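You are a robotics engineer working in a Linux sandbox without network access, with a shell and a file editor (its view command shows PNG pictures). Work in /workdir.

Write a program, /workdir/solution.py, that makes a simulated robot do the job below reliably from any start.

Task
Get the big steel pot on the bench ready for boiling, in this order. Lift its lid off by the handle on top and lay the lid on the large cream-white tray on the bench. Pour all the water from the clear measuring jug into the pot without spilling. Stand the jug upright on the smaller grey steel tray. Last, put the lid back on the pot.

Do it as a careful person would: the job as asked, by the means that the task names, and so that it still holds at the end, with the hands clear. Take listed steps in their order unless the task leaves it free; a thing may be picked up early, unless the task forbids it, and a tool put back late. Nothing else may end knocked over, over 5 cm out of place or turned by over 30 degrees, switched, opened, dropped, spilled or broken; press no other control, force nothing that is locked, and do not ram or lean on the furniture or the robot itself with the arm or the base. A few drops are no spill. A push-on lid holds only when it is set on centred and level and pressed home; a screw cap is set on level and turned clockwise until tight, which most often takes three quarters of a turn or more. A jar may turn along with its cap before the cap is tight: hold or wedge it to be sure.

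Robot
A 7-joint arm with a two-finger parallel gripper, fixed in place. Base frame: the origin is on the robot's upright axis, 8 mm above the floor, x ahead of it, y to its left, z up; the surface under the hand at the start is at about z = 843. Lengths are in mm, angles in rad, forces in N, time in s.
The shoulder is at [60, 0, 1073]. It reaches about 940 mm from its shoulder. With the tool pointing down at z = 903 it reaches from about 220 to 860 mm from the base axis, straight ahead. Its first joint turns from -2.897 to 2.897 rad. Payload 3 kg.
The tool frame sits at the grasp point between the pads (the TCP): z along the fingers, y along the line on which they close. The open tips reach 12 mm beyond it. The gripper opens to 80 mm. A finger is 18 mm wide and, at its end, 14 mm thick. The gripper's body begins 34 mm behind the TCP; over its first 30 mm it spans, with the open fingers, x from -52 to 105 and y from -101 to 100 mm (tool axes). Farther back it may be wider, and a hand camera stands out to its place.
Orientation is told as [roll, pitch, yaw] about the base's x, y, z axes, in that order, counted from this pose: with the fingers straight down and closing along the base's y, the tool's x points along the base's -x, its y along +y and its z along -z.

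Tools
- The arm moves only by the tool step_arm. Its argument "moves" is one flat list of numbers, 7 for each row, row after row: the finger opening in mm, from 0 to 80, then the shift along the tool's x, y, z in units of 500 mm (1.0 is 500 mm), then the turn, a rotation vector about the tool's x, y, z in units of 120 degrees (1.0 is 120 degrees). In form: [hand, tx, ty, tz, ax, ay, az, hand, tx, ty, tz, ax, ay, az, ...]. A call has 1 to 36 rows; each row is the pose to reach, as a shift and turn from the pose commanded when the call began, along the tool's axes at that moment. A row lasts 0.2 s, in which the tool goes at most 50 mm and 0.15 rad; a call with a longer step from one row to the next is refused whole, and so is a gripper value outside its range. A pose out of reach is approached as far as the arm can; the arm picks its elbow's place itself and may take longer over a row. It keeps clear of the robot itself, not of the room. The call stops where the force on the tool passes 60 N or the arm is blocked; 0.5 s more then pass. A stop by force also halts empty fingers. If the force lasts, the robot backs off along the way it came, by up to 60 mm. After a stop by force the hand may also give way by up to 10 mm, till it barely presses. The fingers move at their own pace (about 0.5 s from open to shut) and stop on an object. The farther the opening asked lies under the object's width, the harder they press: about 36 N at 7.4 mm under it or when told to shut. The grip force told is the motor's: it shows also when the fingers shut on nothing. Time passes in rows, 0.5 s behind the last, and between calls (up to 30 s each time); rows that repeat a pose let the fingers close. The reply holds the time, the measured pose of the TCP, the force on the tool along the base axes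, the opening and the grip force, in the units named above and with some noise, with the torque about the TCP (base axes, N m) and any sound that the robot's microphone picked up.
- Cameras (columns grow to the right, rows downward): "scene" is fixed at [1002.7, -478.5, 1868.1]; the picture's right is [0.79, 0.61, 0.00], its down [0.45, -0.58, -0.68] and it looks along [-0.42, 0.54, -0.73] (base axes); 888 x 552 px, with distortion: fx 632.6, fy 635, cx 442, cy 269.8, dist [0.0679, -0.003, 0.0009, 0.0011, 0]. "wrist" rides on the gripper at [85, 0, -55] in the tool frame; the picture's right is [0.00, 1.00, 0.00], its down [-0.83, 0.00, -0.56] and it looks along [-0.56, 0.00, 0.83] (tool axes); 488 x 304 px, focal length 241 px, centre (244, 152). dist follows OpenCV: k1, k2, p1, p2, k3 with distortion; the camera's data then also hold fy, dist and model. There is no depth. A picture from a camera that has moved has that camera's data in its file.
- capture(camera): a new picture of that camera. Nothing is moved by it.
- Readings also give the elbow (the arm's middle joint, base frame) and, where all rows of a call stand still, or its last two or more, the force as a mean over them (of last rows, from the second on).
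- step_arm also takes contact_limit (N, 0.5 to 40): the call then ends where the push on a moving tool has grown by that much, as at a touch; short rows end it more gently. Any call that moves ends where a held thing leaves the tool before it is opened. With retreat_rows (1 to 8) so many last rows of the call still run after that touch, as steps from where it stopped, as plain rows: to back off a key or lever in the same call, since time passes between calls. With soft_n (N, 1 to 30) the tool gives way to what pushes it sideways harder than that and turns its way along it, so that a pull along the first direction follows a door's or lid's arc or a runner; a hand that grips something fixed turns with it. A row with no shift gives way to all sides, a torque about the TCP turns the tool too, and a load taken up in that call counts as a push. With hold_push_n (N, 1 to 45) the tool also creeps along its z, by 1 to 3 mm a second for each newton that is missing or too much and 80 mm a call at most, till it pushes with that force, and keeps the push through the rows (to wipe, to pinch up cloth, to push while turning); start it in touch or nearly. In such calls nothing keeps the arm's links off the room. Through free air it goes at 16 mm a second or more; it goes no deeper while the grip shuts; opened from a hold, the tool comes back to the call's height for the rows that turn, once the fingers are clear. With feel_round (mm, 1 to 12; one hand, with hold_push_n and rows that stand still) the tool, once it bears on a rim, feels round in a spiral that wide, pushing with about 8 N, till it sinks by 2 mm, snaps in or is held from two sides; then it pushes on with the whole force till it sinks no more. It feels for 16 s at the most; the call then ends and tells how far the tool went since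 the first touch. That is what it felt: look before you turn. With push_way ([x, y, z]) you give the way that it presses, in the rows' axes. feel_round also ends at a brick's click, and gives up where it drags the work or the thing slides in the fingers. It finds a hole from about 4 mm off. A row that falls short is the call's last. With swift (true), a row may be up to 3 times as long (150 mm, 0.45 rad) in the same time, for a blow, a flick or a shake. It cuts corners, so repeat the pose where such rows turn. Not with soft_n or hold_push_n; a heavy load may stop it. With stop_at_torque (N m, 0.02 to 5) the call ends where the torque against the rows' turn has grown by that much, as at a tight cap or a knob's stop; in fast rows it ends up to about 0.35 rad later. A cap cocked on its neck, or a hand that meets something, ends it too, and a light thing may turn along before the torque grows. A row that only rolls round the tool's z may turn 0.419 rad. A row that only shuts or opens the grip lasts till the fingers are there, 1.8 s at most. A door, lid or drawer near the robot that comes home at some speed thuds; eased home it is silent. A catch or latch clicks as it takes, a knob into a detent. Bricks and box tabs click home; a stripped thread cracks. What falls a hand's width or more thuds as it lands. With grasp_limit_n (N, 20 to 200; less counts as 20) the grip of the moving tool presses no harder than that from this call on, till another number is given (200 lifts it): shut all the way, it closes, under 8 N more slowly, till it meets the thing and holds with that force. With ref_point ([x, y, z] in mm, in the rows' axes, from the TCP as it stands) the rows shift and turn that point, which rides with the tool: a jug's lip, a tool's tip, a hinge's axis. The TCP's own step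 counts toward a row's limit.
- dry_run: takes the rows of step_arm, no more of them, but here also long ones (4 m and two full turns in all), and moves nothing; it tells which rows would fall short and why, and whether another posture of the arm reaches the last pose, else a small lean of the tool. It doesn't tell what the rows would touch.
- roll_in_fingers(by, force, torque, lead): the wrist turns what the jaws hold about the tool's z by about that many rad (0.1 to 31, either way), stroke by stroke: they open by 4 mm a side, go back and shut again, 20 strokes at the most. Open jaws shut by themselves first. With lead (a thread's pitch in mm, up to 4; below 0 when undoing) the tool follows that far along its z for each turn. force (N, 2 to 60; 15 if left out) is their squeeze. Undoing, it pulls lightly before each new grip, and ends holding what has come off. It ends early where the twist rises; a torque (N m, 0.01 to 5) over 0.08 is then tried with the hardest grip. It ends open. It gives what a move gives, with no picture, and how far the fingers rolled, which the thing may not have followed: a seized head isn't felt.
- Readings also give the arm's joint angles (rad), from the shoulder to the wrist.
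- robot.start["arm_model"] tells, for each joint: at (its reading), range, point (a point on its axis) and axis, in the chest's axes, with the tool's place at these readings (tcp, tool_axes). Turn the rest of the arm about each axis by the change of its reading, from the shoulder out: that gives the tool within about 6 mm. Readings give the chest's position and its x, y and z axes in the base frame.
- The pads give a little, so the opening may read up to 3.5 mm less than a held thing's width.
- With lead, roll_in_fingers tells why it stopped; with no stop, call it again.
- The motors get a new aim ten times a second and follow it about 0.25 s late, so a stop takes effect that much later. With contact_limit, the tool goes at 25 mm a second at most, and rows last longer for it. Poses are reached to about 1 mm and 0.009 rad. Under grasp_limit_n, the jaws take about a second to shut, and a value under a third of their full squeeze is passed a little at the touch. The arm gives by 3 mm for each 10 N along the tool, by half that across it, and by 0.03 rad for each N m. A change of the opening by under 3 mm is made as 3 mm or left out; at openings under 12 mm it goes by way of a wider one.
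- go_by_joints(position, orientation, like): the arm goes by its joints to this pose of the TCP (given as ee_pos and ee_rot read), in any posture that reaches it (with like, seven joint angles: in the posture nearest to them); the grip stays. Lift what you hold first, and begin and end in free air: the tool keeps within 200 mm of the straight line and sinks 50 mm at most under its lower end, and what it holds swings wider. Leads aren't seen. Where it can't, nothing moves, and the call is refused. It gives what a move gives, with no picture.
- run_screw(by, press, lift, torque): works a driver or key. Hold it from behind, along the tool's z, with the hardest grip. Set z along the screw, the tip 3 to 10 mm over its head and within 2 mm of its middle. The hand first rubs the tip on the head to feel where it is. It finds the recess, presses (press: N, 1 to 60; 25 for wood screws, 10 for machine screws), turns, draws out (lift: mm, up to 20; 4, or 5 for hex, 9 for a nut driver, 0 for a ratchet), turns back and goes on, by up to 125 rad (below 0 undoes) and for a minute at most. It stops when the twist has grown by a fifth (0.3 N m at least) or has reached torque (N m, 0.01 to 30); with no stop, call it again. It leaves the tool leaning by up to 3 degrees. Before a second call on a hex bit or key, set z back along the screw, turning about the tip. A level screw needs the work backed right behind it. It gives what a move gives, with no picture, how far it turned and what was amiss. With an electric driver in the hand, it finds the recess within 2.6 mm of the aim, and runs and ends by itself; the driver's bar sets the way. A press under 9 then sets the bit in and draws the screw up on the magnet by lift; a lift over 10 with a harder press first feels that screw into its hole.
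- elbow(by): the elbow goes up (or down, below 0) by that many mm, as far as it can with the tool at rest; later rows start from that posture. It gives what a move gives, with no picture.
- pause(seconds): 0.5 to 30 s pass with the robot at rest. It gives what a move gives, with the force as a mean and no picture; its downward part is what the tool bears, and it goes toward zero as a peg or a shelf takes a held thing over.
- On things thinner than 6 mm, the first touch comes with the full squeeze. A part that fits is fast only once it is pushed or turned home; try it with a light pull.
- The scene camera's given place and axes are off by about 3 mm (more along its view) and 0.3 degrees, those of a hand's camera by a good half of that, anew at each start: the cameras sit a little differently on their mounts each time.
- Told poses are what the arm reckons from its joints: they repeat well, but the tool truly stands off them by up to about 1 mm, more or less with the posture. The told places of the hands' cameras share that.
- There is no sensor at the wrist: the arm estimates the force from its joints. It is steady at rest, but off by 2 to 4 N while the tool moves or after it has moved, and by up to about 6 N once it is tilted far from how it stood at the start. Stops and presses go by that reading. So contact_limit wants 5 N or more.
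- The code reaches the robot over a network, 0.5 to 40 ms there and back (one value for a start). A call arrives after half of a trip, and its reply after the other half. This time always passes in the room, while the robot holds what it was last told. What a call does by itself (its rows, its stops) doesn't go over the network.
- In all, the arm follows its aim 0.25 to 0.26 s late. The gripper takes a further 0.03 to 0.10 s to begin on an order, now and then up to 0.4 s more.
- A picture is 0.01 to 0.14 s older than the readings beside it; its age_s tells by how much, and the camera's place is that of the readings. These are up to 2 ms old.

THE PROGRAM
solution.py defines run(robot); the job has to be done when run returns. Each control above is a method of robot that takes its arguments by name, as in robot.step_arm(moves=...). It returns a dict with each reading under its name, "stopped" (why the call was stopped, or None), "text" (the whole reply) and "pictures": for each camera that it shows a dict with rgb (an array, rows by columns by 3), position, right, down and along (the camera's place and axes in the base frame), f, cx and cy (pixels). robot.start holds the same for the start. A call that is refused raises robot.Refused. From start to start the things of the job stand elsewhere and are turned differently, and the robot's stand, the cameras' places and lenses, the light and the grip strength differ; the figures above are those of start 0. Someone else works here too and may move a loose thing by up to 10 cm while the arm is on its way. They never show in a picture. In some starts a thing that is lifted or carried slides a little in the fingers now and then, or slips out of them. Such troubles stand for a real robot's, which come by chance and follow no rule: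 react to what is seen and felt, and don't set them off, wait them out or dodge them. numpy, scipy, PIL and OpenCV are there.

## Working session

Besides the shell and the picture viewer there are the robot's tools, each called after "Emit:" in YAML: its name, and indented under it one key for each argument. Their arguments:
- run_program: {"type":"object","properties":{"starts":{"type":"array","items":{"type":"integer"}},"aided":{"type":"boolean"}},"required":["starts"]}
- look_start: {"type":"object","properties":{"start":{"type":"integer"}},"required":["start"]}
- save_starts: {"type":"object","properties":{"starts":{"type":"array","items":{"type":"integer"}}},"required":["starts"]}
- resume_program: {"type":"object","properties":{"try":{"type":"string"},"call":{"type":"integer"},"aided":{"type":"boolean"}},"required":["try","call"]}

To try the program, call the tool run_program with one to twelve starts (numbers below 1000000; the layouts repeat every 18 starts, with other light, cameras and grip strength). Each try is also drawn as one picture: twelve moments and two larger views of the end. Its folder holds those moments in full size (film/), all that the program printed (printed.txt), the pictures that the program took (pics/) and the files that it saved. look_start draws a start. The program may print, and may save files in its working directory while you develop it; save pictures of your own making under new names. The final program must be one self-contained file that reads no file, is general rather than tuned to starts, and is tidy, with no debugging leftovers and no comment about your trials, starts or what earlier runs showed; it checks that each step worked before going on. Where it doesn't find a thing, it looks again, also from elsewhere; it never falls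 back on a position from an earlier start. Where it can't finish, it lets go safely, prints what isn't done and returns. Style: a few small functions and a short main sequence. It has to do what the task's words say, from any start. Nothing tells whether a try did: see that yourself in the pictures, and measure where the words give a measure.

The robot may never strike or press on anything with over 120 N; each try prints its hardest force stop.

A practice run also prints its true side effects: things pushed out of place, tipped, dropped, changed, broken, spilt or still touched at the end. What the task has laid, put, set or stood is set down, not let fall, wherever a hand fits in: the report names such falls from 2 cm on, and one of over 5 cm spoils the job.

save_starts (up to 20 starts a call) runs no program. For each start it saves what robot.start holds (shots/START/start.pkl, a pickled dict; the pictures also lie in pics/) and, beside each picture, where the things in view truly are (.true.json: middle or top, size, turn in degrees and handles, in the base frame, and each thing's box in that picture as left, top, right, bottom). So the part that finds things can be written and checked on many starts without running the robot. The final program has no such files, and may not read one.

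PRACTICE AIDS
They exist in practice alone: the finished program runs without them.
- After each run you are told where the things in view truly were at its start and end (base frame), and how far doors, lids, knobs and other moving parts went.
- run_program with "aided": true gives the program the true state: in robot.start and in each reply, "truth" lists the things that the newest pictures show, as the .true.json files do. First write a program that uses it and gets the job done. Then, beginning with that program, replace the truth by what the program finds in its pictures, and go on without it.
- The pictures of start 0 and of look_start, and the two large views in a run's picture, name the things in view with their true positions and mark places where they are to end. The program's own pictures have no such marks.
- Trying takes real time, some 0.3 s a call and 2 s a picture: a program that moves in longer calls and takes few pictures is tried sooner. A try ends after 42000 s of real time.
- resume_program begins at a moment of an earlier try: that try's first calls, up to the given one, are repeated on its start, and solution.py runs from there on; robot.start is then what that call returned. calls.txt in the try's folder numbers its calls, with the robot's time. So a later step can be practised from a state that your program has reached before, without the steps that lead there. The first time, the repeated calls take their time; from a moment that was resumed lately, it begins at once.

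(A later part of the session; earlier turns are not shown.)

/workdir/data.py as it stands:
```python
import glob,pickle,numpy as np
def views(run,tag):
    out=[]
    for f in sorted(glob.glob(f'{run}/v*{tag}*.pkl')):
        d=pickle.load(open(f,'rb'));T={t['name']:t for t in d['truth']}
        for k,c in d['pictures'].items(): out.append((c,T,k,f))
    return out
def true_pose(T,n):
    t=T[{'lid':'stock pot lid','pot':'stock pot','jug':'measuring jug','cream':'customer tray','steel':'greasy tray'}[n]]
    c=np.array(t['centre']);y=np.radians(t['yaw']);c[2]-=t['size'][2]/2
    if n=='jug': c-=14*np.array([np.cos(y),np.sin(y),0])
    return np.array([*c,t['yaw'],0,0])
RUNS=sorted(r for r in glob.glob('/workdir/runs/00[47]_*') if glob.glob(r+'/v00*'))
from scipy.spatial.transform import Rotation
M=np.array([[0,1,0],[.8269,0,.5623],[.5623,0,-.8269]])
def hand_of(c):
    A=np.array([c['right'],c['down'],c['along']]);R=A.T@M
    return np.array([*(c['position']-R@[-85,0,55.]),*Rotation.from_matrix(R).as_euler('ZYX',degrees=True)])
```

```bash
cd /workdir; ls; cat p2_job.py
```

```text
aided.py
base.py
chaos.py
data.py
data2.py
dev.py
dry.py
final.py
lg.sh
lint.py
p1_vision.py
p2_job.py
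pics
press.py
runs
rz.py
sheet.py
shots
show.py
solution.py
spy.py
start0
t_all.py
t_close.py
t_close2.py
t_end.py
t_fing.py
t_g2.py
t_g3.py
t_gl.py
t_global.py
t_lay.py
t_z.py


# ---------------------------------------------------------------- arm

SHOULDER = np.array([60.0, 0.0, 0.0])       # a point on the first joint's axis
FINGERS_DOWN = np.diag([-1.0, 1.0, -1.0])   # the tool's axes when the hand is not turned
OPEN, SHUT = 80, 0
TOUCH = 6                                   # N


class Setback(Exception):
    """A step did not go as planned, but may be tried again."""


class NotFound(Exception):
    """A thing could not be seen from anywhere."""


def bearing(point):
    return np.degrees(np.arctan2(point[Y], point[X] - SHOULDER[X]))


def twist(point, yaw):
    """The hand's turn against the arm, within the range of the wrist."""
    return (yaw - bearing(point) + 135) % 360 - 135


def hand_at(point, yaw, lean):
    """Pose of the hand, with the fingers leaning from straight down toward yaw."""
    return np.array([*point[:3], yaw, -lean, 0.0])


def raised(pose, z):
    return np.array([pose[X], pose[Y], z, *pose[YAW:]])


def around(angle, radius, z):
    return SHOULDER + radius * heading(angle) + z * UP


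def to_polar(pose):
    return np.array([bearing(pose), apart(pose, SHOULDER), pose[Z], twist(pose, pose[YAW]), *pose[PITCH:]])


def from_polar(angle, radius, z, twisted, pitch, roll):
    return np.array([*around(angle, radius, z), angle + twisted, pitch, roll])


class Arm:
    def __init__(self, robot):
        self.robot, self.reading = robot, robot.start
        self.opening = OPEN
        self.wrist_offsets, self.scene_offset = [], np.zeros(3)

    @property
    def pose(self):
        return np.array([*self.reading["ee_pos"], *np.degrees(self.reading["ee_rot"][::-1])])

    def follow(self, poses, **options):
        """Go through the poses, one to a row. Tells whether the hand got to the last one."""
        start = self.pose
        for first in range(0, len(poses), 36):
            rows, axes, moves = poses[first:first + 36], turn(*start[YAW:]) @ FINGERS_DOWN, []
            for pose in rows:
                turned = Rotation.from_matrix(axes.T @ turn(*pose[YAW:]) @ FINGERS_DOWN).as_rotvec()
                moves += [self.opening, *(pose - start)[:3] @ axes / 500, *np.degrees(turned) / 120]
            try:
                self.reading = self.robot.step_arm(moves=[float(value) for value in moves], **options)
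            except self.robot.Refused as refusal:
                raise Setback(f"a move was refused: {refusal}") from None
            start = rows[-1]
            if self.reading["stopped"] or np.linalg.norm((self.pose - start)[:3]) > 12:
                return False
        return True

    def travel(self, poses):
        """Go through the poses in free air."""
        if not self.follow(poses):
            raise Setback(self.reading["stopped"] or "the hand fell short of its aim")

    def line(self, point, step):
        way = np.array([*(point[:3] - self.pose[:3]), 0, 0, 0])
        return np.linspace(self.pose, self.pose + way, int(np.linalg.norm(way) / step) + 2)[1:]

    def rise(self, z, step=40):
        if self.pose[Z] < z - 5:
            self.travel(self.line(raised(self.pose, z), step))

    def feel(self, point):
        """Creep toward the point. Tells whether the hand was held up on the way."""
        return not self.follow(self.line(point, 4), contact_limit=TOUCH)

    def swing(self, goal, pace=1.0):
        """Go to the pose on an arc about the robot, starting and stopping softly."""
        a, b = to_polar(self.pose), to_polar(goal)
        angle, radius, z, twisted, pitch, roll = b - a
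        length = np.linalg.norm([np.radians(angle) * max(a[1], b[1]), radius, z])
        rows = max(length / 27, np.linalg.norm([angle + twisted, pitch, roll]) / 4.7) / pace
        calls = int(rows / 36) + 1
        t = np.linspace(0, 1, int(rows / calls) + 2)[1:]
        for call in range(calls):
            self.travel([from_polar(*a + (b - a) * part) for part in (call + t * t * (3 - 2 * t)) / calls])

    def grip(self, opening):
        self.opening = opening
        self.follow([self.pose] * 2)

    def unwind(self):
        """Bring the elbow back over the arm if it has drifted aside and there is room for it."""
        joints = self.reading["joint angles"]
        if abs(joints[2]) > 0.5:
            angle, twisted = np.radians(to_polar(self.pose)[[0, 3]]).tolist()
            with suppress(self.robot.Refused):
                self.reading = self.robot.go_by_joints(
                    position=self.reading["ee_pos"], orientation=self.reading["ee_rot"],
                    like=[angle, 0, 0, joints[3], 0, joints[5], -twisted])

    def view(self, camera="wrist"):
        """Take a picture. The first few of the open hand also serve to calibrate its camera."""
        picture = self.robot.capture(camera=camera)["pictures"][camera]
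        if camera == "scene":
            return View(picture, self.scene_offset)
        if self.opening == OPEN and len(self.wrist_offsets) < 9:
            self.wrist_offsets.append(mount_offset(View(picture), self.pose))
        return View(picture, np.median(self.wrist_offsets, 0))


# ---------------------------------------------------------------- finding things

CLEAR = 280     # height over the bench at which the hand, empty or with the lid, passes over the things
CAMERA = np.array([-85.0, 0.0, 55.0])       # the wrist camera, about the TCP with x ahead and z up
SIGHT = np.array([0.56, 0.0, -0.83])


class Bench:
    """Looks for the things and knows where they were last seen."""

    def __init__(self, arm):
        self.arm, self.places = arm, {}
        self.top = 850.0    # roughly; it is measured on the things that stand on it
        scene = arm.robot.start["pictures"]["scene"]
        eye, along = np.array(scene["position"]), np.array(scene["along"])
        self.bearing = bearing(eye + along * (self.top - eye[Z]) / along[Z])
        self.survey_shifts = cycle((0, 12, -12))

    def stand_back(self, angle):
        """Take the empty hand to a place high over the bench's near edge."""
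        self.arm.rise(self.top + CLEAR)
        self.arm.swing(hand_at(around(angle, 400, self.top + 450), angle, -15))

    def look_at(self, point, side):
        """A close view of the point, from one side of the arm."""
        hand = hand_at(point, bearing(point) + side, np.clip((apart(point, SHOULDER) - 590) / 8, -12, 15))
        camera, sight = turn(*hand[YAW:]) @ CAMERA, turn(*hand[YAW:]) @ SIGHT
        distance = max(320, (point[Z] - camera[Z] - self.top - CLEAR) / sight[Z])
        hand[:3] -= camera + distance * sight
        self.arm.rise(self.top + CLEAR)
        self.arm.swing(hand)
        return self.arm.view()

    def guesses(self, shape, views, middle, span):
        """Where the thing may be. The steel tray is not looked for where the cream one lies."""
        taken = [self.places[CREAM_TRAY]] if shape is STEEL_TRAY else []
        for level in shape.levels:
            yield from candidates(shape, views, raised(middle, self.top + level), span, taken)

    def survey(self, *shapes):
        """Search the whole bench for these things, each time from other places."""
        views = []
        for angle in self.bearing + next(self.survey_shifts) + np.array([-48, -15, 18, 51]):
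            with suppress(Setback):     # a view from short of the planned place serves as well
                self.stand_back(np.clip(angle, -85, 85))
            views.append(self.arm.view())
        views.append(self.arm.view("scene"))
        middle = np.array([*around(self.bearing, 450, 0), 0, 0, 0])
        for shape in shapes:
            guesses = self.guesses(shape, views, middle, 720)
            self.places[shape], _ = find(shape, views, guesses, sorted({*shape.free, Z}))

    def locate(self, shape):
        """Measure the thing from close by; search the bench if it isn't near its last place."""
        for looks_left in reversed(range(4)):
            last = self.places[shape]
            if 200 < apart(last, SHOULDER) < 950 and abs(bearing(last)) < 105:
                sides = (-42, 42) if twist(self.arm.pose, self.arm.pose[YAW]) < 0 else (42, -42)
                views = [self.look_at(last[:3] + shape.height / 2 * UP, side) for side in sides]
                pose, score = find(shape, views, [last, *self.guesses(shape, views, last, 140)], shape.free)
                if score >= shape.least:
                    self.places[shape] = pose
                    if np.linalg.norm((pose - last)[:3]) < 60 or not looks_left:
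                        return pose
                    continue
            if looks_left:
                self.survey(shape)
        raise NotFound(f"the {shape.name} was not found")

    def glance(self, shape, *cameras):
        """Where new pictures show the thing, near its last place; None if they don't show it."""
        last, views = self.places[shape], [self.arm.view(camera) for camera in cameras]
        free = [part for part in shape.free if part in (X, Y, YAW)]
        stayed = find(shape, views, [last], free)
        moved = find(shape, views, candidates(shape, views, last, 120), free)
        pose, score = moved if moved[1] > 1.25 * stayed[1] else stayed
        return pose if score > 0.6 * shape.least else None

    def align_scene_camera(self, shape):
        """Make the scene camera agree with the wrist camera on a thing that has just been measured."""
        seen = self.glance(shape, "scene")
        if seen is not None and apart(seen, self.places[shape]) < 30:
            scene = self.arm.robot.start["pictures"]["scene"]
            self.arm.scene_offset += camera_axes(scene) @ (self.places[shape] - seen)[:3]

    def has_moved(self, shape, *cameras):
        """Check on a thing while the hand is full, and note its new place if it has one."""
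        seen = self.glance(shape, *cameras)
        if seen is None or apart(seen, self.places[shape]) < 18:
            return False
        self.places[shape] = seen
        return True


# ---------------------------------------------------------------- the job

KNOB = np.array([0.0, 0.0, 54.0])           # where the lid is held
HANDLE = np.array([66.5, 0.0, 136.0])       # where the jug is held
LIP = np.array([-72.5, 0.0, 145.0])         # the tip of its spout
TOE = np.array([-48.5, 0.0, 0.0])           # the edge of its foot under the spout
WIDTH = {LID: 40.3, JUG: 21.8}              # finger gap on the knob and on the handle
REST = {CREAM_TRAY: 13, STEEL_TRAY: 4, POT: 184}    # how high the lid or the jug comes to rest on these
JUG_CARRY = 362     # height of the hand at which the jug passes over the pot
LID_LEAN = 25       # keeps the wrist clear of the shelf over the pot
JUG_LEAN = 12       # lets the fingertips brace the jug's wall
READY, EMPTY = 25, 111                      # how far the jug is tipped before and at the end of pouring


class Job:
    def __init__(self, robot):
        self.arm = Arm(robot)
        self.bench = Bench(self.arm)
        self.held = self.taken_at = None
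        self.backhand = False   # whether the hand faces away from the held jug's spout

    def find_things(self):
        bench = self.bench
        bench.survey(CREAM_TRAY, STEEL_TRAY, LID, JUG)
        bench.top = bench.locate(CREAM_TRAY)[Z]
        bench.align_scene_camera(CREAM_TRAY)
        bench.locate(STEEL_TRAY)
        bench.places[POT] = np.array([*bench.places[LID][:2], bench.top, 0, 0, 0])

    # Taking and setting down

    def face(self, shape):
        self.bench.stand_back(bearing(self.bench.places[shape]))
        self.arm.unwind()

    def resting_on(self, shape, yaw=0.0):
        return np.array([*self.bench.places[shape][:3] + REST[shape] * UP, yaw, 0, 0])

    def holding(self):
        return self.held is not None and self.arm.reading["finger_gap"] > WIDTH[self.held] / 2

    def check_hold(self):
        if not self.holding():
            raise Setback(f"the {self.held.name} slipped out of the fingers")

    def take(self, shape, hand, approach, carry):
        """Come along approach to the hand pose, grip the thing and lift it to the carrying height."""
        arm, bench = self.arm, self.bench
        arm.swing(hand - [*approach, 0, 0, 0])
        seen = bench.glance(shape, "wrist")
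        if seen is None or apart(seen, bench.places[shape]) > 13:
            raise Setback(f"the {shape.name} is not seen where it was")
        if arm.feel(hand):
            raise Setback(f"the hand met something on its way to the {shape.name}")
        arm.grip(SHUT)
        if abs(arm.reading["finger_gap"] - WIDTH[shape]) > 3:
            raise Setback(f"the fingers missed the {shape.name}'s handle")
        self.held, self.taken_at = shape, hand
        arm.rise(bench.top + carry, step=6.5)
        self.check_hold()

    def set_down(self, hand, place):
        """Lower the held thing from above the hand pose until it rests in its place, and let go."""
        arm = self.arm
        arm.swing(hand + [0, 0, 35, 0, 0, 0], 0.6)
        rests = arm.feel(hand[:3] - 20 * UP)
        self.check_hold()
        if not rests or arm.pose[Z] > hand[Z] + 20:
            raise Setback(f"the {self.held.name} did not come to rest at the right height")
        arm.grip(OPEN)
        self.bench.places[self.held], self.held = place, None

    def let_go(self):
        """Put whatever is held back where it was taken from, and lift the open hand clear."""
        arm, bench = self.arm, self.bench
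        arm.grip(arm.opening)   # lets the fingers finish closing after a slip
        if self.holding():
            carry = bench.top + (JUG_CARRY if self.held is JUG else CLEAR)
            with suppress(Setback):
                arm.rise(carry, step=15)
                arm.swing(raised(self.taken_at, carry), 0.6)
            arm.feel(raised(arm.pose, bench.top + 40))
        if self.held is not None:
            bench.places[self.held][:2], self.held = arm.pose[:2], None
        arm.grip(OPEN)
        arm.rise(bench.top + CLEAR + 20)

    # The lid

    def lid_hand(self, lid):
        """The hand on the knob of a lid in that pose; low down it comes from the side, for elbow room."""
        axes = turn(*lid[YAW:]) if tilt(lid) > 2.2 else np.eye(3)
        yaw = bearing(lid) + (50 if lid[Z] < self.bench.top + POT.height / 2 else 0)
        angles = Rotation.from_matrix(axes @ turn(yaw, -LID_LEAN)).as_euler("ZYX", degrees=True)
        return np.array([*lid[:3] + axes @ KNOB, *angles])

    def move_lid(self, onto):
        """Carry the lid onto the middle of a thing. Returns the pose in which it is seen afterwards."""
        arm, bench = self.arm, self.bench
        hand = self.lid_hand(bench.locate(LID))
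        self.take(LID, hand, turn(*hand[YAW:]) @ (-70 * UP), CLEAR)
        hand = self.lid_hand(self.resting_on(onto))
        arm.swing(raised(hand, bench.top + CLEAR), 0.8)
        if bench.has_moved(onto, "scene"):
            hand = self.lid_hand(self.resting_on(onto))
            arm.swing(raised(hand, bench.top + CLEAR), 0.8)
        self.set_down(hand, self.resting_on(onto))
        arm.travel(arm.line(hand[:3] + turn(*hand[YAW:]) @ (70 * UP), 30))
        return bench.locate(LID)

    def lay_lid_on_tray(self):
        self.face(LID)
        lid = self.move_lid(CREAM_TRAY)
        if apart(lid, self.bench.locate(CREAM_TRAY)) > 25 or tilt(lid) > 6:
            raise Setback("the lid does not lie flat on the cream tray")

    def cover_pot(self):
        bench = self.bench
        self.face(POT)
        shape = COVERED_POT if bench.places[LID][Z] > bench.top + POT.height / 2 else POT
        bench.places[shape] = bench.places[POT]
        pot = bench.places[POT] = bench.locate(shape)
        lid = self.move_lid(POT)
        if apart(lid, pot) > 6 or tilt(lid) > 1.7:
            raise Setback("the lid does not sit level in the pot")

    # The jug

    def jug_hand(self, point, yaw, tipped=0.0):
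        """The hand at that point, for a jug with its handle toward yaw and tipped toward its spout."""
        if self.backhand:
            return hand_at(point, yaw, tipped - JUG_LEAN)
        return hand_at(point, yaw + 180, JUG_LEAN - tipped)

    def take_jug(self):
        jug = self.bench.locate(JUG)
        point = jug[:3] + turn(jug[YAW]) @ HANDLE
        self.backhand = not -100 < twist(point, jug[YAW] + 180) < 135
        self.take(JUG, self.jug_hand(point, jug[YAW]), -110 * UP, JUG_CARRY)

    def carry_jug(self, angle, radius, yaw):
        """Carry the jug upright to a free place. Returns how far it is seen to sag in the fingers."""
        self.arm.swing(self.jug_hand(around(angle, radius, self.bench.top + JUG_CARRY), yaw), 0.75)
        self.check_hold()
        point, views = self.arm.pose[:3], [self.arm.view()]
        poses = [np.array([*point - turn(yaw, -sag) @ HANDLE, yaw, -sag, 0]) for sag in range(18)]
        return int(np.argmax([match(JUG, pose, views, 1.2) for pose in poses]))

    def pouring_path(self, yaw, sag):
        """Hand poses that tip the jug with its lip low over the pot and its body clear of the rim."""
        pot, path = self.bench.places[POT], []
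        for tipped in range(READY, EMPTY + sag + 1):
            axes = turn(yaw, -tipped)
            height = POT.height + 18 + max(4, (axes @ (LIP - TOE))[Z])
            short = np.interp(tipped, [READY, 42, 60], [135, 80, 45])   # out from under the shelf
            lip = pot[:3] - short * heading(bearing(pot)) + height * UP
            path.append(self.jug_hand(lip + axes @ (HANDLE - LIP), yaw, tipped - sag))
        return path

    def pour(self):
        arm, bench = self.arm, self.bench
        self.face(POT)
        pot = bench.locate(POT)
        bench.align_scene_camera(POT)
        bench.top = bench.places[JUG][Z] = pot[Z]
        yaw = bearing(pot) + 70
        self.take_jug()
        beside = bearing(self.pouring_path(yaw, 0)[0])
        sag = self.carry_jug(beside, 480, yaw)
        upright = arm.pose
        arm.swing(self.pouring_path(yaw, sag)[0], 0.55)
        if bench.has_moved(POT, "scene"):
            arm.swing(self.pouring_path(yaw, sag)[0], 0.55)
        path = self.pouring_path(yaw, sag)
        drained = arm.follow(path + [path[-1]] * 10)
        reached = int(np.argmin([np.linalg.norm((pose - arm.pose)[:3]) for pose in path]))
        arm.travel(path[reached:0:-5] + [path[0]])
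        arm.swing(upright)
        if not drained:
            raise Setback("the jug was not tipped far enough to empty it")

    def stand_jug_on_tray(self):
        arm, bench = self.arm, self.bench
        if self.held is None:
            bench.locate(STEEL_TRAY)
            self.take_jug()
        angle = bearing(bench.places[STEEL_TRAY])
        yaw = angle + (165 if self.backhand else 180)
        sag = self.carry_jug(angle, 550, yaw)

        def hand(height):
            point = self.resting_on(STEEL_TRAY)[:3] + turn(yaw) @ HANDLE + height * UP
            return self.jug_hand(point, yaw, -sag)

        arm.swing(hand(80))
        if bench.has_moved(STEEL_TRAY, "wrist", "scene"):
            arm.swing(hand(80))
        self.set_down(hand(0), self.resting_on(STEEL_TRAY, yaw))
        jug, tray = bench.locate(JUG), bench.places[STEEL_TRAY]
        if any(abs((jug - tray)[:3] @ turn(tray[YAW]))[:2] > (62, 28)):
            raise Setback("the jug does not stand on the steel tray")

    def attempt(self, step, tries=5):
        """Do a step; after a setback let go safely and begin it anew. Tells whether it got done."""
        for _ in range(tries):
            try:
                step()
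                return True
            except (Setback, NotFound) as trouble:
                print(f"Setback: {trouble}")
                with suppress(Setback):
                    self.let_go()
                if isinstance(trouble, NotFound):
                    break
        return False


def run(robot):
    job = Job(robot)
    steps = [("find the things", job.find_things),
             ("lay the lid on the cream tray", job.lay_lid_on_tray),
             ("pour the water into the pot", job.pour),
             ("stand the jug on the steel tray", job.stand_jug_on_tray),
             ("put the lid back on the pot", job.cover_pot)]
    while steps and job.attempt(steps[0][1]):
        steps.pop(0)
    with suppress(Setback):
        job.bench.stand_back(bearing(job.arm.pose))
    print("Not done: " + "; ".join(name for name, _ in steps) if steps else "Done.")
```

```bash
cd /workdir; cat p1_vision.py; cat spy.py dry.py lg.sh lint.py
```

```text
"""Take the lid off the pot, pour the jug into the pot, put the jug away and the lid back on.

Things are found by matching wire outlines of their shapes to the edges in the pictures.
Lengths are in mm and angles in degrees.
"""
from contextlib import suppress
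from dataclasses import dataclass
from itertools import cycle

import cv2
import numpy as np
from scipy.optimize import minimize
from scipy.signal import fftconvolve
from scipy.spatial.transform import Rotation

UP = np.array([0.0, 0.0, 1.0])
X, Y, Z, YAW, PITCH, ROLL = range(6)    # a thing's pose: the middle of its foot, then its turn


def heading(angle):
    """Level unit vector, or one for each angle."""
    angle = np.radians(angle)
    return np.stack([np.cos(angle), np.sin(angle), 0 * angle], -1)


def turn(yaw, pitch=0.0, roll=0.0):
    return Rotation.from_euler("ZYX", [yaw, pitch, roll], degrees=True).as_matrix()


def tilt(pose):
    return float(np.hypot(pose[PITCH], pose[ROLL]))


def apart(a, b):
    """Level distance between two points or poses."""
    return float(np.hypot(a[X] - b[X], a[Y] - b[Y]))


# ---------------------------------------------------------------- shapes

def ring(radius, z):
    return radius * heading(np.linspace(0, 360, 49)) + z * UP


def rectangle(length, width, z, corner=15):
    """The four sides of a level rectangle, without its rounded corners."""
    x, y = length / 2, width / 2
    return ([np.linspace([corner - x, s * y, z], [x - corner, s * y, z], 17) for s in (-1, 1)]
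            + [np.linspace([s * x, corner - y, z], [s * x, y - corner, z], 13) for s in (-1, 1)])


def jug_lines():
    """Rim with the spout toward -x, foot, and the edges of the handle toward +x."""
    angle = np.linspace(0, 360, 73)
    radius = np.interp(abs(angle - 180), [0, 5, 15, 25, 35], [72, 70.5, 64.5, 60.5, 59.5])
    lines = [radius[:, None] * heading(angle) + 144 * UP, ring(49, 4)[::2]]
    for y in (-10.5, 10.5):
        lines.append(np.linspace([62, y, 134], [94, y, 134], 9))
        lines.append(np.linspace([95, y, 130], [94, y, 40], 19))
    return lines


def pad_lines():
    """Edges of the open fingers' dark pads, about the TCP with x ahead and z up."""
    corners = np.array([[-10.7, 37.8, -8.6], [-10.7, 47.9, -8.6], [-10.7, 48.1, 5.7],
                        [-10.7, 46.7, 6.3], [6.7, 47.3, 5.8], [6.7, 39.3, 5.8]])
    return [np.linspace(corners[i], corners[i + 1], 12)[1:-1] * [1, side, 1]
            for side in (-1, 1) for i in (0, 1, 3, 4)]


@dataclass(eq=False)
class Shape:
    name: str
    height: float
    lines: list                 # polylines of the outline, in the thing's own frame
    least: float = 0.5          # the poorest match that counts as found
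    free: tuple = (X, Y, Z)     # the parts of its pose that are measured
    coarse: list = None         # level polylines to search by, if not its outline
    levels: tuple = (-8, 0, 8)  # the heights over the bench at which it is searched for
    turns: range = range(1)     # and the turns
    walls: tuple = ()           # (radius, z) at both ends of a round wall
    colour: tuple = ()          # (Lab weights, radius, z) of a patch that stands out from the bench


PADS = Shape("finger pads", 15, pad_lines())
POT = Shape("pot", 191, [ring(120.5, 191.5), ring(117, 183), ring(117, 4)[::2]], least=0.45,
            coarse=[ring(119, 189), ring(117, 4)[::2]], walls=((117.5, 15), (118, 165)))
COVERED_POT = Shape("pot", POT.height, [ring(117, 4)], least=0.22, free=(X, Y), levels=(0,), walls=POT.walls)
LID = Shape("lid", 60, [ring(122, 10), ring(20, 52)[::2]], free=(X, Y, Z, PITCH, ROLL),
            levels=(POT.height, 10))
JUG = Shape("jug", 145, jug_lines(), least=0.25, free=(X, Y, YAW), levels=(0,),
            coarse=[ring(59.5, 144), ring(50, 40), ring(49, 4)],
            walls=((49, 10), (59, 135)), colour=((0, -0.8, -0.6), 40, 25))
CREAM_TRAY = Shape("cream tray", 20, rectangle(318, 238, 20), least=0.6, free=(X, Y, Z, YAW),
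                   turns=range(0, 180, 3))
STEEL_TRAY = Shape("steel tray", 30, rectangle(238, 168, 30) + rectangle(219, 149, 5), free=(X, Y, Z, YAW),
                   turns=range(0, 180, 4))


# ---------------------------------------------------------------- vision

CELL = 4    # of the level grids on which things are searched for


def blur(image, sigma):
    return cv2.GaussianBlur(image, (0, 0), sigma) if sigma else image


def edge_map(lab):
    """Edge direction (as a doubled angle) and strength, evened out for contrast and grain."""
    lab = blur(lab, 0.7)
    gx, gy = cv2.Sobel(lab, -1, 1, 0) / 8, cv2.Sobel(lab, -1, 0, 1) / 8
    xx, yy, xy = (gx * gx).sum(2), (gy * gy).sum(2), (gx * gy).sum(2)
    energy = xx + yy
    scale = 0.5 * energy + blur(energy, 3) + np.median(energy) + 1e-3
    return np.dstack([(yy - xx) / scale, -2 * xy / scale])


def as_complex(pairs):
    return pairs[..., 0] + 1j * pairs[..., 1]


def camera_axes(picture):
    return np.array([picture[key] for key in ("right", "down", "along")], float)


class View:
    """A picture with its camera, whose place may be corrected by an offset along its own axes."""

    def __init__(self, picture, offset=(0, 0, 0)):
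        self.axes = camera_axes(picture)
        self.origin = np.array(picture["position"], float) + offset @ self.axes
        self.focal = np.array([picture["f"], picture.get("fy", picture["f"])])
        self.centre = np.array([picture["cx"], picture["cy"]]) - 0.5
        self.distortion = picture.get("dist", np.zeros(5))
        self.lab = cv2.cvtColor(np.asarray(picture["rgb"], np.float32) / 255, cv2.COLOR_RGB2Lab)
        edges = edge_map(self.lab)
        self.edges = {sigma: blur(edges, sigma) for sigma in (0, 1.2, 3)}

    def project(self, points):
        x, y, depth = np.moveaxis((points - self.origin) @ self.axes.T, -1, 0)
        x, y = (np.clip(v / np.maximum(depth, 1), -1.3, 1.3) for v in (x, y))
        k1, k2, p1, p2, k3 = self.distortion
        r = x * x + y * y
        k = 1 + r * (k1 + r * (k2 + r * k3)) + 2 * (p1 * y + p2 * x)
        return np.stack([x * k + p2 * r, y * k + p1 * r], -1) * self.focal + self.centre

    def shows(self, pixels):
        return ((pixels >= 0) & (pixels <= np.array(self.lab.shape[1::-1]) - 1)).all(-1)

    @staticmethod
    def sample(image, pixels):
        grid = pixels.reshape(-1, pixels.shape[-2], 2).astype(np.float32)
        return cv2.remap(image, grid, None, cv2.INTER_LINEAR).reshape(*pixels.shape[:-1], -1)


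def pieces(lines):
    """Both ends of each short piece of the polylines."""
    return np.concatenate([np.stack([line[:-1], line[1:]]) for line in lines], 1)


def outline(shape, pose, eye):
    """The pieces that make up the thing's outline as seen from eye."""
    axes = turn(*pose[YAW:])
    lines = list(shape.lines)
    if shape.walls:
        x, y, z = (eye - pose[:3]) @ axes
        (r0, z0), (r1, z1) = shape.walls
        grazing = (r0 + (r1 - r0) * (z - z0) / (z1 - z0)) / max(np.hypot(x, y), 1)
        for side in (-1, 1) if grazing < 0.8 else ():
            out = heading(np.degrees(np.arctan2(y, x) + side * np.arccos(grazing)))
            lines.append(np.linspace(r0 * out + z0 * UP, r1 * out + z1 * UP, 13))
    return pieces(lines) @ axes.T + pose[:3]


def match(shape, pose, views, sigma=0):
    """How well the outline lies along edges in the views: about 0 by chance, 0.5 when it fits."""
    total, count = 0.0, 0.0
    for view in views:
        a, b = view.project(outline(shape, pose, view.origin))
        along = np.exp(-2j * np.angle(as_complex(b - a)))
        total += (as_complex(view.sample(view.edges[sigma], (a + b) / 2)) * along).real.sum()
        count += 0.85 * view.shows(a).sum() + 0.15 * len(a)
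    return total / count


def refine(shape, pose, views, free, sigmas=(3, 1.2, 0)):
    """Shift the free parts of the pose until the outline fits best."""
    pose, basis = np.array(pose, float), np.eye(6)[list(free)]
    for sigma in sigmas:
        simplex = np.vstack([np.zeros(len(free)), np.eye(len(free))]) * (1 + sigma)
        best = minimize(lambda step: -match(shape, pose + step @ basis, views, sigma), simplex[0],
                        method="Nelder-Mead", options=dict(initial_simplex=simplex, xatol=0.1, fatol=1e-3))
        pose = pose + best.x @ basis
    return pose


def plan_edges(views, grid):
    """The views' edges carried onto a level grid of points."""
    total, count = 0, 0.5
    for view in views:
        pixels = view.project(grid)
        edges = as_complex(view.sample(view.edges[1.2], pixels))
        along = np.sqrt(edges).conj()
        by_x, by_y = np.gradient(as_complex(pixels))
        level = (by_y * along).imag - 1j * (by_x * along).imag
        total = total + abs(edges) * np.exp(2j * np.angle(level))
        count = count + view.shows(pixels)
    return total / count


def plan_colour(views, grid, weights, size):
    """How far patches of that size on a level grid stand out from their surroundings in colour."""
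    total, count = 0, 0.5
    for view in views:
        pixels = view.project(grid)
        shown = view.shows(pixels).astype(float)
        tint = view.sample(view.lab, pixels) @ weights * shown
        inner, outer = (blur(tint, s) / (blur(shown, s) + 1e-6) for s in (size / 2, size * 1.2))
        total, count = total + np.clip((inner - outer) / 2, -1, 1) * shown, count + shown
    return total / count


def plan_match(plans, ends, half):
    """How well level pieces lie along the plans' edges, with the thing's middle at each cell in turn."""
    score = 0
    for z, plan in plans.items():
        a, b = ends[:, ends[0, :, Z] == z]
        kernel = np.zeros((2 * half + 1,) * 2, complex)
        rows, columns, _ = (half - np.round((a + b) / 2 / CELL).astype(int)).T
        np.add.at(kernel, (rows, columns), np.exp(-2j * np.angle(as_complex(b - a))))
        score = score + fftconvolve(plan, kernel, "valid").real / ends.shape[1]
    return score


def candidates(shape, views, middle, span, taken=(), number=5):
    """The pose middle, and the likeliest ones within span of it that aren't at a place already taken."""
    yield middle
    ends = pieces(shape.coarse or shape.lines)
    half = int(np.hypot(ends[..., X], ends[..., Y]).max() / CELL) + 2
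    steps = np.arange(-(span // CELL) - half, span // CELL + half + 1) * CELL
    grid = np.stack(np.meshgrid(steps, steps, [0], indexing="ij"), -1)[:, :, 0] + middle[:3]
    inner = np.s_[half:-half, half:-half]
    plans = {z: plan_edges(views, grid + z * UP) for z in set(ends[0, :, Z])}
    scores = [plan_match(plans, np.round(ends @ turn(yaw).T, 3), half) for yaw in shape.turns]
    best, yaws = np.max(scores, 0), np.array(shape.turns)[np.argmax(scores, 0)]
    if shape.colour:
        weights, radius, z = shape.colour
        best += 0.3 * plan_colour(views, grid + z * UP, weights, radius / CELL)[inner]

    def rule_out(place, radius):
        best[np.linalg.norm(grid[inner][..., :2] - place[:2], axis=2) < radius] = -1

    for place in taken:
        rule_out(place, 170)
    for _ in range(number):
        at = np.unravel_index(best.argmax(), best.shape)
        yield np.array([*grid[inner][at], yaws[at], 0, 0])
        rule_out(grid[inner][at], 25)


def find(shape, views, guesses, free):
    """The best pose that the guesses lead to, and how well it matches."""
    results = []
    for pose in guesses:
        if shape is JUG:
            pose = refine(shape, pose, views, (X, Y), (3,))
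            turned = [np.array([*pose[:3], yaw, 0, 0]) for yaw in range(0, 360, 3)]
            pose = max(turned, key=lambda p: match(shape, p, views, 1.2))
        pose = refine(shape, pose, views, free)
        results.append((pose, match(shape, pose, views)))
    return max(results, key=lambda result: result[1])


def mount_offset(view, hand):
    """How far the wrist camera sits from its told place, judged by where it shows the open pads."""
    shifts = np.stack(np.meshgrid(*[np.arange(-6, 7, 2)] * 3, [0], [0], [0]), -1).reshape(-1, 6)
    seen = max(hand + shifts, key=lambda pose: match(PADS, pose, [view], 3))
    seen = refine(PADS, seen, [view], PADS.free)
    return view.axes @ (hand - seen)[:3]


# ---- development logging (not part of the final program)
import time as _time, json as _json
np.set_printoptions(precision=1, suppress=True, linewidth=200)
_LOG = None; _T0 = _time.time()
_NAMES = {'lid': 'stock pot lid', 'pot': 'stock pot', 'jug': 'measuring jug', 'cream tray': 'customer tray', 'steel tray': 'greasy tray'}
def log(*a):
    global _LOG
    _LOG = _LOG or open('log.txt', 'w'); print(*a, file=_LOG, flush=True)
class _Out(BaseException): pass
class _Spy:
    n = 0; pics = 0; t = 0; T = {}; first = {}
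    def __init__(s, r): s.r = r; s.start = r.start; s.Refused = r.Refused; s.note(r.start)
    def note(s, o):
        for t in o.get('truth', []):
            n = t['name']
            if n in _NAMES.values():
                if n in _Spy.T:
                    d = np.array(t['centre']) - _Spy.T[n]['centre']
                    if np.linalg.norm(d) > 8 and (o.get('finger_gap', 0) > 55 or 'tray' in n or n == 'stock pot'): log('MOVED', n, d, _Spy.t)
                _Spy.T[n] = t; _Spy.first.setdefault(n, t)
    def __getattr__(s, name):
        def f(**k):
            if _time.time() - _T0 > WALL: raise _Out()
            o = getattr(s.r, name)(**k); _Spy.n += 1; s.note(o)
            if name == 'capture': _Spy.pics += 1
            else:
                _Spy.t = o['time']
                log(f" c{_Spy.n} {name[:4]} t{o['time']} w{_time.time() - _T0:.0f}", o['ee_pos'], np.degrees(o['ee_rot']), 'F', o['contact_force'], 'gap', o['finger_gap'], 'q', np.array(o['joint angles']), (o['stopped'] or '')[:70], o.get('heard', ''))
            return o
        return f
def _true(shape):
    t = _Spy.T.get(_NAMES[shape.name])
    if not t: return None
    c = np.array(t['centre']); c[2] -= t['size'][2] / 2
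    if shape is JUG: c -= 14 * heading(t['yaw'])
    return np.array([*c, t['yaw'], t['tilt'], 0])
_find = find
def find(shape, views, guesses, free):
    p, s = _find(shape, views, guesses, free); t = _true(shape)
    log('FIND', shape.name, len(views), 'views', p, f'{s:.2f} c{_Spy.n} pic{_Spy.pics}', '' if t is None else f'err {apart(p, t):.1f} {p[2] - t[2]:.1f} truetilt {t[4]}'); return p, s
def _wrap(cls, name):
    f = getattr(cls, name)
    def g(self, *a, **k):
        r = f(self, *a, **k); log('RET', name, [getattr(x, 'name', getattr(x, '__name__', '')) for x in a], r, _Spy.T.get('measuring jug', {}).get('tilt', '') if name == 'carry_jug' else ''); return r
    setattr(cls, name, g)
_wrap(Bench, 'has_moved'); _wrap(Job, 'carry_jug'); _wrap(Job, 'attempt')
_run = run
def run(robot):
    try: _run(_Spy(robot))
    except _Out: print('cut off by the wall-clock guard')
    if _Spy.first: _json.dump(dict(first=_Spy.first, last=_Spy.T), open('truth.json', 'w'))
    print('time', _Spy.t, 'wall', round(_time.time() - _T0))
WALL = 1500
_pp = Job.pouring_path
Job.pouring_path = lambda self, yaw, sag: _pp(self, yaw, sag)[:4]    # rehearsal: no water is poured
sed -E 's/ F \[[^]]*\]//; s/ w[0-9]+//; s/ +/ /g' $1/log.txt | cut -c1-150
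import ast,builtins,sys
src=open(sys.argv[1]).read();t=ast.parse(src);d=set(dir(builtins));u=set();attrs=set();defs=set()
for n in ast.walk(t):
    if isinstance(n,(ast.FunctionDef,ast.ClassDef)): d.add(n.name);defs.add(n.name)
    elif isinstance(n,ast.arg): d.add(n.arg)
    elif isinstance(n,ast.alias): d.add(n.asname or n.name);defs.add(n.asname or n.name)
    elif isinstance(n,ast.ExceptHandler): d.add(n.name)
    elif isinstance(n,ast.Attribute): attrs.add(n.attr)
    elif isinstance(n,ast.Name):
        if isinstance(n.ctx,ast.Load): u.add(n.id)
        else: d.add(n.id);defs.add(n.id)
print('undefined',u-d,'unused',defs-u-attrs,'longest',max(map(len,src.splitlines())),'lines',len(src.splitlines()))
```

```bash
cd /workdir; ls runs; bash lg.sh runs/015_start225 | sed -n '/carry_jug/,$p' | head -50; cat solution.py | head -60
```

```text
002_start0
003_start0
004_start1
004_start2
005_start0
005_start2
006_start0
006_start17
007_start1
007_start11
007_start13
007_start15
007_start17
007_start3
007_start4
007_start5
007_start6
007_start7
007_start8
007_start9
008_start11
008_start4
009_start0
009_start9
010_start100
010_start101
010_start102
010_start104
010_start106
010_start107
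010_start110
010_start113
010_start114
012_start101
012_start106
012_start121
013_start101
013_start106
013_start121
014_start201
014_start202
014_start205
014_start206
014_start210
014_start213
014_start217
014_start219
015_start201
015_start217
015_start225
015_start230
015_start236
016_start225
RET carry_jug ['', '', ''] 1 1
 c67 step t154.3 [513.7, 312.5, 1236.9] [ 0. -11.7 92.2] gap 21.8 q [ 0.4 -0.1 0.1 1.8 0.2 1.4 -1.1] 
FIND pot 1 views [643.2 234. 855.9 0. 0. 0. ] 0.45 c68 pic28 err 2.2 -0.6 truetilt 0.0
FIND pot 1 views [643.2 234. 855.9 0. 0. 0. ] 0.45 c68 pic28 err 2.2 -0.6 truetilt 0.0
RET has_moved ['pot', ''] False 
 c69 step t157.8 [523.0, 313.9, 1238.9] [ 0.1 -15.1 91.8] gap 21.8 q [ 0.4 -0.1 0.1 1.8 0.2 1.3 -1.1] 
 c70 step t158.8 [515.0, 312.3, 1237.2] [ -0.2 -12. 91.8] gap 21.8 q [ 0.4 -0.1 0.1 1.8 0.2 1.3 -1.1] 
 c71 step t160.5 [454.9, 273.7, 1217.1] [ 0. 11.7 91.5] gap 21.8 q [ 0.4 -0.2 0.2 1.9 -0.1 1.6 -0.9] 
RET attempt ['pour'] True 
 c72 step t166.9 [557.4, -235.4, 1218.9] [ 0.3 12.2 139.4] gap 21.8 q [ 0.1 -0.2 -0.5 1.9 -0.2 1.2 -2.8] 
RET carry_jug ['', '', ''] 1 8
 c74 step t169.2 [732.1, -296.2, 1074.7] [ -0.1 13. 140.1] gap 21.8 q [-0. 0.5 -0.5 1.5 0.2 1. -3. ] 
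FIND steel tray 2 views [ 824.2 -300.9 855.4 144.2 0. 0. ] 0.63 c76 pic31 err 2.4 -0.6 truetilt 0.0
FIND steel tray 2 views [ 824.2 -300.9 855.4 144.2 0. 0. ] 0.63 c76 pic31 err 2.5 -0.6 truetilt 0.0
RET has_moved ['steel tray', '', ''] True 
 c77 step t170.9 [773.0, -257.9, 1075.6] [ -0.1 13. 140.1] gap 21.8 q [-0. 0.6 -0.5 1.3 0.2 1.1 -2.9] 
 c78 step t172.1 [773.1, -257.7, 1030.4] [ -0.1 12.9 139.1] gap 21.8 q [ 0. 0.6 -0.5 1.4 0.2 1. -2.9] 
 c79 step t173.8 [773.3, -257.5, 1016.4] [ 0. 13.3 139.2] gap 21.8 q [ 0. 0.6 -0.5 1.4 0.2 0.9 -2.9] stopped in row 6: the force on the tool changed b
 c80 step t174.8 [773.5, -257.3, 1016.9] [ 0. 12.9 139.2] gap 21.8 q [ 0. 0.6 -0.5 1.4 0.2 0.9 -2.9] 
 c81 step t178.8 [774.0, -258.0, 1218.4] [ 0. 12.8 139.2] gap 21.8 q [-0.1 0.7 -0.4 0.8 0.2 1.5 -2.8] 
 c82 step t186.9 [472.0, 86.5, 1217.6] [-0.1 12.1 55.7] gap 21.8 q [ 0.6 -0.3 -0.3 2. -0.2 1.6 -0.6] 
 c83 step t194.7 [471.9, 86.3, 1074.6] [-0.1 12.1 55.7] gap 21.8 q [ 0.6 -0.3 -0.3 2.3 -0.2 1.3 -0.6] 
 c84 step t198.5 [471.4, 86.0, 1017.5] [ 0. 12.1 55.2] gap 21.8 q [ 0.6 -0.2 -0.3 2.4 -0.2 1.1 -0.6] stopped in row 16: the force on the tool changed 
MOVED measuring jug [-24. -51. -9.] 198.5
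 c85 step t199.9 [471.9, 86.3, 1018.0] [-0.1 11.9 55.2] gap 80.0 q [ 0.6 -0.2 -0.3 2.4 -0.2 1.1 -0.6] 
MOVED measuring jug [18. 40. 14.] 199.9
 c86 step t201.2 [471.6, 86.3, 1155.5] [-0.1 12. 55.3] gap 80.0 q [ 0.6 -0.3 -0.3 2.2 -0.2 1.5 -0.6] 
MOVED measuring jug [-67. 56. -42.] 201.2
 c87 step t206.3 [596.1, -386.2, 1135.8] [ 0. -14.9 20.4] gap 80.0 q [-0. 0.3 -0.8 1.6 0.5 1.2 -1.3] 
 c89 step t210.5 [713.9, -81.0, 1135.9] [ 0.1 -15. -63.2] gap 80.0 q [ 0.8 0.4 -1. 1.6 0.1 1.1 0.9] 
FIND steel tray 2 views [ 825.4 -300.5 855.6 144.4 0. 0. ] 0.74 c90 pic33 err 3.4 -0.4 truetilt 0.0
 c91 step t215.3 [429.4, 110.5, 1154.7] [ 0. 12. -30.4] gap 80.0 q [ 1.1 -0.6 -0.7 2.3 -0.2 1.5 1.1] 
 c93 step t219.5 [443.0, 47.0, 1154.0] [ 0.3 11.9 54.1] gap 80.0 q [ 1.3 -0.8 -0.8 2.2 -0.6 1.7 -0.2] 
FIND jug 2 views [615.8 241.6 855.9 133.1 0. 0. ] 0.33 c94 pic35 err 265.5 24.4 truetilt 86.0
 c95 step t222.2 [574.2, 149.2, 1135.6] [-0.2 -1.8 65.5] gap 80.0 q [ 1.8 -0.5 -1.3 2. -0.5 1.3 -0.5] 
 c97 step t226.4 [519.3, 273.8, 1135.8] [ 0.1 -1.8 -18.5] gap 80.0 q [ 1.6 -0.2 -1. 2. -0.2 1.2 1. ] 
FIND jug 2 views [616.2 249.6 855.9 102. 0. 0. ] 0.18 c98 pic37 err 270.1 24.4 truetilt 86.0
 c99 step t231.9 [428.0, -153.4, 1306.4] [ 0. 14.7 -22.6] gap 80.0 q [ 1.1 -0.7 -0.9 1.7 -0.5 2.1 0.6] 
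 c101 step t234.3 [454.2, 72.0, 1306.1] [ 0.1 15.2 10.4] gap 80.0 q [ 1.5 -0.6 -0.9 1.7 -0.3 2. 0.4] 
 c103 step t236.7 [350.8, 275.2, 1305.4] [-0.3 15. 43.1] gap 80.0 q [ 1.8 -0.4 -0.8 1.7 -0.2 2. 0.3] 
 c105 step t239.2 [153.1, 388.4, 1305.8] [-0.2 15. 76.8] gap 80.0 q [ 2. -0.3 -0.5 1.7 -0.1 2. 0.1] 
FIND jug 5 views [-78.2 749.2 859.6 287.3 0. 0. ] 0.23 c107 pic42 err 795.7 28.1 truetilt 86.0
 c108 step t245.7 [60.5, 644.2, 1137.6] [ -0.2 -15.3 142.5] gap 80.0 q [ 2.1 0.2 -0.6 1.7 0.4 1.1 -1.2] 
 c110 step t249.8 [-169.2, 601.8, 1136.2] [ 0.1 -14.9 58. ] gap 80.0 q [ 2.5 0.2 -0.5 1.7 -0.1 1.1 1. ] 
FIND jug 2 views [-149.8 808.2 855.9 183.4 0. 0. ] 0.14 c111 pic44 err 885.9 24.4 truetilt 86.0
 c112 step t257.9 [502.9, 280.3, 1222.3] [ 0.2 -0.1 6.2] gap 80.0 q [ 1.8 -0.3 -1.1 1.8 -0.2 1.5 0.6] 
 c113 step t265.3 [331.9, -289.3, 1308.6] [ -0.3 15.1 -47. ] gap 80.0 q [ 0.8 -0.8 -0.9 1.7 -0.5 2.2 0.7] 
 c115 step t267.7 [448.8, -93.6, 1305.7] [ -0.3 14.9 -13.7] gap 80.0 q [ 1.2 -0.7 -0.9 1.7 -0.4 2.1 0.5] 
 c117 step t270.1 [437.1, 132.4, 1306.6] [-0.1 15. 19.6] gap 80.0 q [ 1.6 -0.5 -0.9 1.7 -0.3 2. 0.4] 
 c119 step t272.4 [303.6, 317.1, 1306.4] [ 0.2 14.6 52.3] gap 80.0 q [ 1.8 -0.4 -0.7 1.7 -0.2 2. 0.2] 
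"""Take the lid off the pot, pour the jug into the pot, put the jug away and the lid back on.

Things are found by matching wire outlines of their shapes to the edges in the pictures.
Lengths are in mm and angles in degrees.
"""
from contextlib import suppress
from dataclasses import dataclass
from itertools import cycle

import cv2
import numpy as np
from scipy.optimize import minimize
from scipy.signal import fftconvolve
from scipy.spatial.transform import Rotation

UP = np.array([0.0, 0.0, 1.0])
X, Y, Z, YAW, PITCH, ROLL = range(6)    # a thing's pose: the middle of its foot, then its turn


def heading(angle):
    """Level unit vector, or one for each angle."""
    angle = np.radians(angle)
    return np.stack([np.cos(angle), np.sin(angle), 0 * angle], -1)


def turn(yaw, pitch=0.0, roll=0.0):
    return Rotation.from_euler("ZYX", [yaw, pitch, roll], degrees=True).as_matrix()


def tilt(pose):
    return float(np.hypot(pose[PITCH], pose[ROLL]))


def apart(a, b):
    """Level distance between two points or poses."""
    return float(np.hypot(a[X] - b[X], a[Y] - b[Y]))


# ---------------------------------------------------------------- shapes

def ring(radius, z):
    return radius * heading(np.linspace(0, 360, 49)) + z * UP


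def rectangle(length, width, z, corner=15):
    """The four sides of a level rectangle, without its rounded corners."""
    x, y = length / 2, width / 2
    return ([np.linspace([corner - x, s * y, z], [x - corner, s * y, z], 17) for s in (-1, 1)]
            + [np.linspace([s * x, corner - y, z], [s * x, y - corner, z], 13) for s in (-1, 1)])


def jug_lines():
    """Rim with the spout toward -x, foot, and the edges of the handle toward +x."""
    angle = np.linspace(0, 360, 73)
    radius = np.interp(abs(angle - 180), [0, 5, 15, 25, 35], [72, 70.5, 64.5, 60.5, 59.5])
    lines = [radius[:, None] * heading(angle) + 144 * UP, ring(49, 4)[::2]]
    for y in (-10.5, 10.5):
        lines.append(np.linspace([62, y, 134], [94, y, 134], 9))
        lines.append(np.linspace([95, y, 130], [94, y, 40], 19))
    return lines
```

```bash
cd /workdir; cat data2.py; ls runs/015_start225/pics | head -20; grep -h "RET carry_jug" runs/01[345]*/log.txt | tr '\n' ';'
```

```text
import os
os.environ['OMP_NUM_THREADS']=os.environ['OPENBLAS_NUM_THREADS']='1'
import glob,json,re,cv2,time,sys,numpy as np
cv2.setNumThreads(1)
from data import true_pose,hand_of,views as old_views,RUNS as OLD
from p1_vision import *
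np.set_printoptions(precision=1,suppress=True,linewidth=200)
SH=dict(lid=LID,pot=POT,jug=JUG,cream=CREAM_TRAY,steel=STEEL_TRAY)
def pic(f):
    d=json.load(open(f[:-4]+'.json'));d['rgb']=cv2.imread(f)[...,::-1];d['cam']='scene' if 'scene' in f else 'wrist';return d
def files(run): return sorted(glob.glob(run+'/pics/*.png'))[2:]
def truth(run):
    if os.path.exists(run+'/truth.json'): return json.load(open(run+'/truth.json'))['first']
    T={}
    for f in glob.glob(f"/workdir/shots/{run.split('start')[-1]}/pics/*.true.json"):
        j=json.load(open(f));T.update({t['name']:t for t in (j['things'] if isinstance(j,dict) else j)})
    return T
def offset(run): return np.median([mount_offset(View(p),hand_of(p)) for p in map(pic,files(run)[:4])],0)
def load(fs,off): return [View(p,off if p['cam']=='wrist' else np.zeros(3)) for p in map(pic,fs)]
NEW=sorted(r for r in glob.glob('/workdir/runs/*') if int(r.split('/')[-1][:3])>=9 and any('scene' in f for f in files(r)))
def par(f,xs):
    from multiprocessing import Pool
    for o in Pool(2).imap(f,xs): print(o,flush=True)
000_scene.json
000_scene.png
000_wrist.json
000_wrist.png
002_wrist.json
002_wrist.png
005_wrist.json
005_wrist.png
007_wrist.json
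007_wrist.png
009_wrist.json
009_wrist.png
010_scene.json
010_scene.png
013_wrist.json
013_wrist.png
015_wrist.json
015_wrist.png
016_scene.json
016_scene.png
RET carry_jug ['', '', ''] 0 0;RET carry_jug ['', '', ''] 0 1;RET carry_jug ['', '', ''] 0 0;RET carry_jug ['', '', ''] 0 1;RET carry_jug ['', '', ''] 2 1;RET carry_jug ['', '', ''] 2 1;RET carry_jug ['', '', ''] 1 1;RET carry_jug ['', '', ''] 1 1;RET carry_jug ['', '', ''] 3 8;RET carry_jug ['', '', ''] 3 8;RET carry_jug ['', '', ''] 2 2;RET carry_jug ['', '', ''] 3 2;RET carry_jug ['', '', ''] 9 10;RET carry_jug ['', '', ''] 16 19;RET carry_jug ['', '', ''] 4 3;RET carry_jug ['', '', ''] 11 12;RET carry_jug ['', '', ''] 1 0;RET carry_jug ['', '', ''] 6 5;RET carry_jug ['', '', ''] 2 2;RET carry_jug ['', '', ''] 2 2;RET carry_jug ['', '', ''] 1 0;RET carry_jug ['', '', ''] 1 0;RET carry_jug ['', '', ''] 0 0;RET carry_jug ['', '', ''] 0 0;RET carry_jug ['', '', ''] 1 1;RET carry_jug ['', '', ''] 0 1;RET carry_jug ['', '', ''] 1 1;RET carry_jug ['', '', ''] 1 8;RET carry_jug ['', '', ''] 1 1;RET carry_jug ['', '', ''] 3 4;RET carry_jug ['', '', ''] 0 0;RET carry_jug ['', '', ''] 2 2;
```

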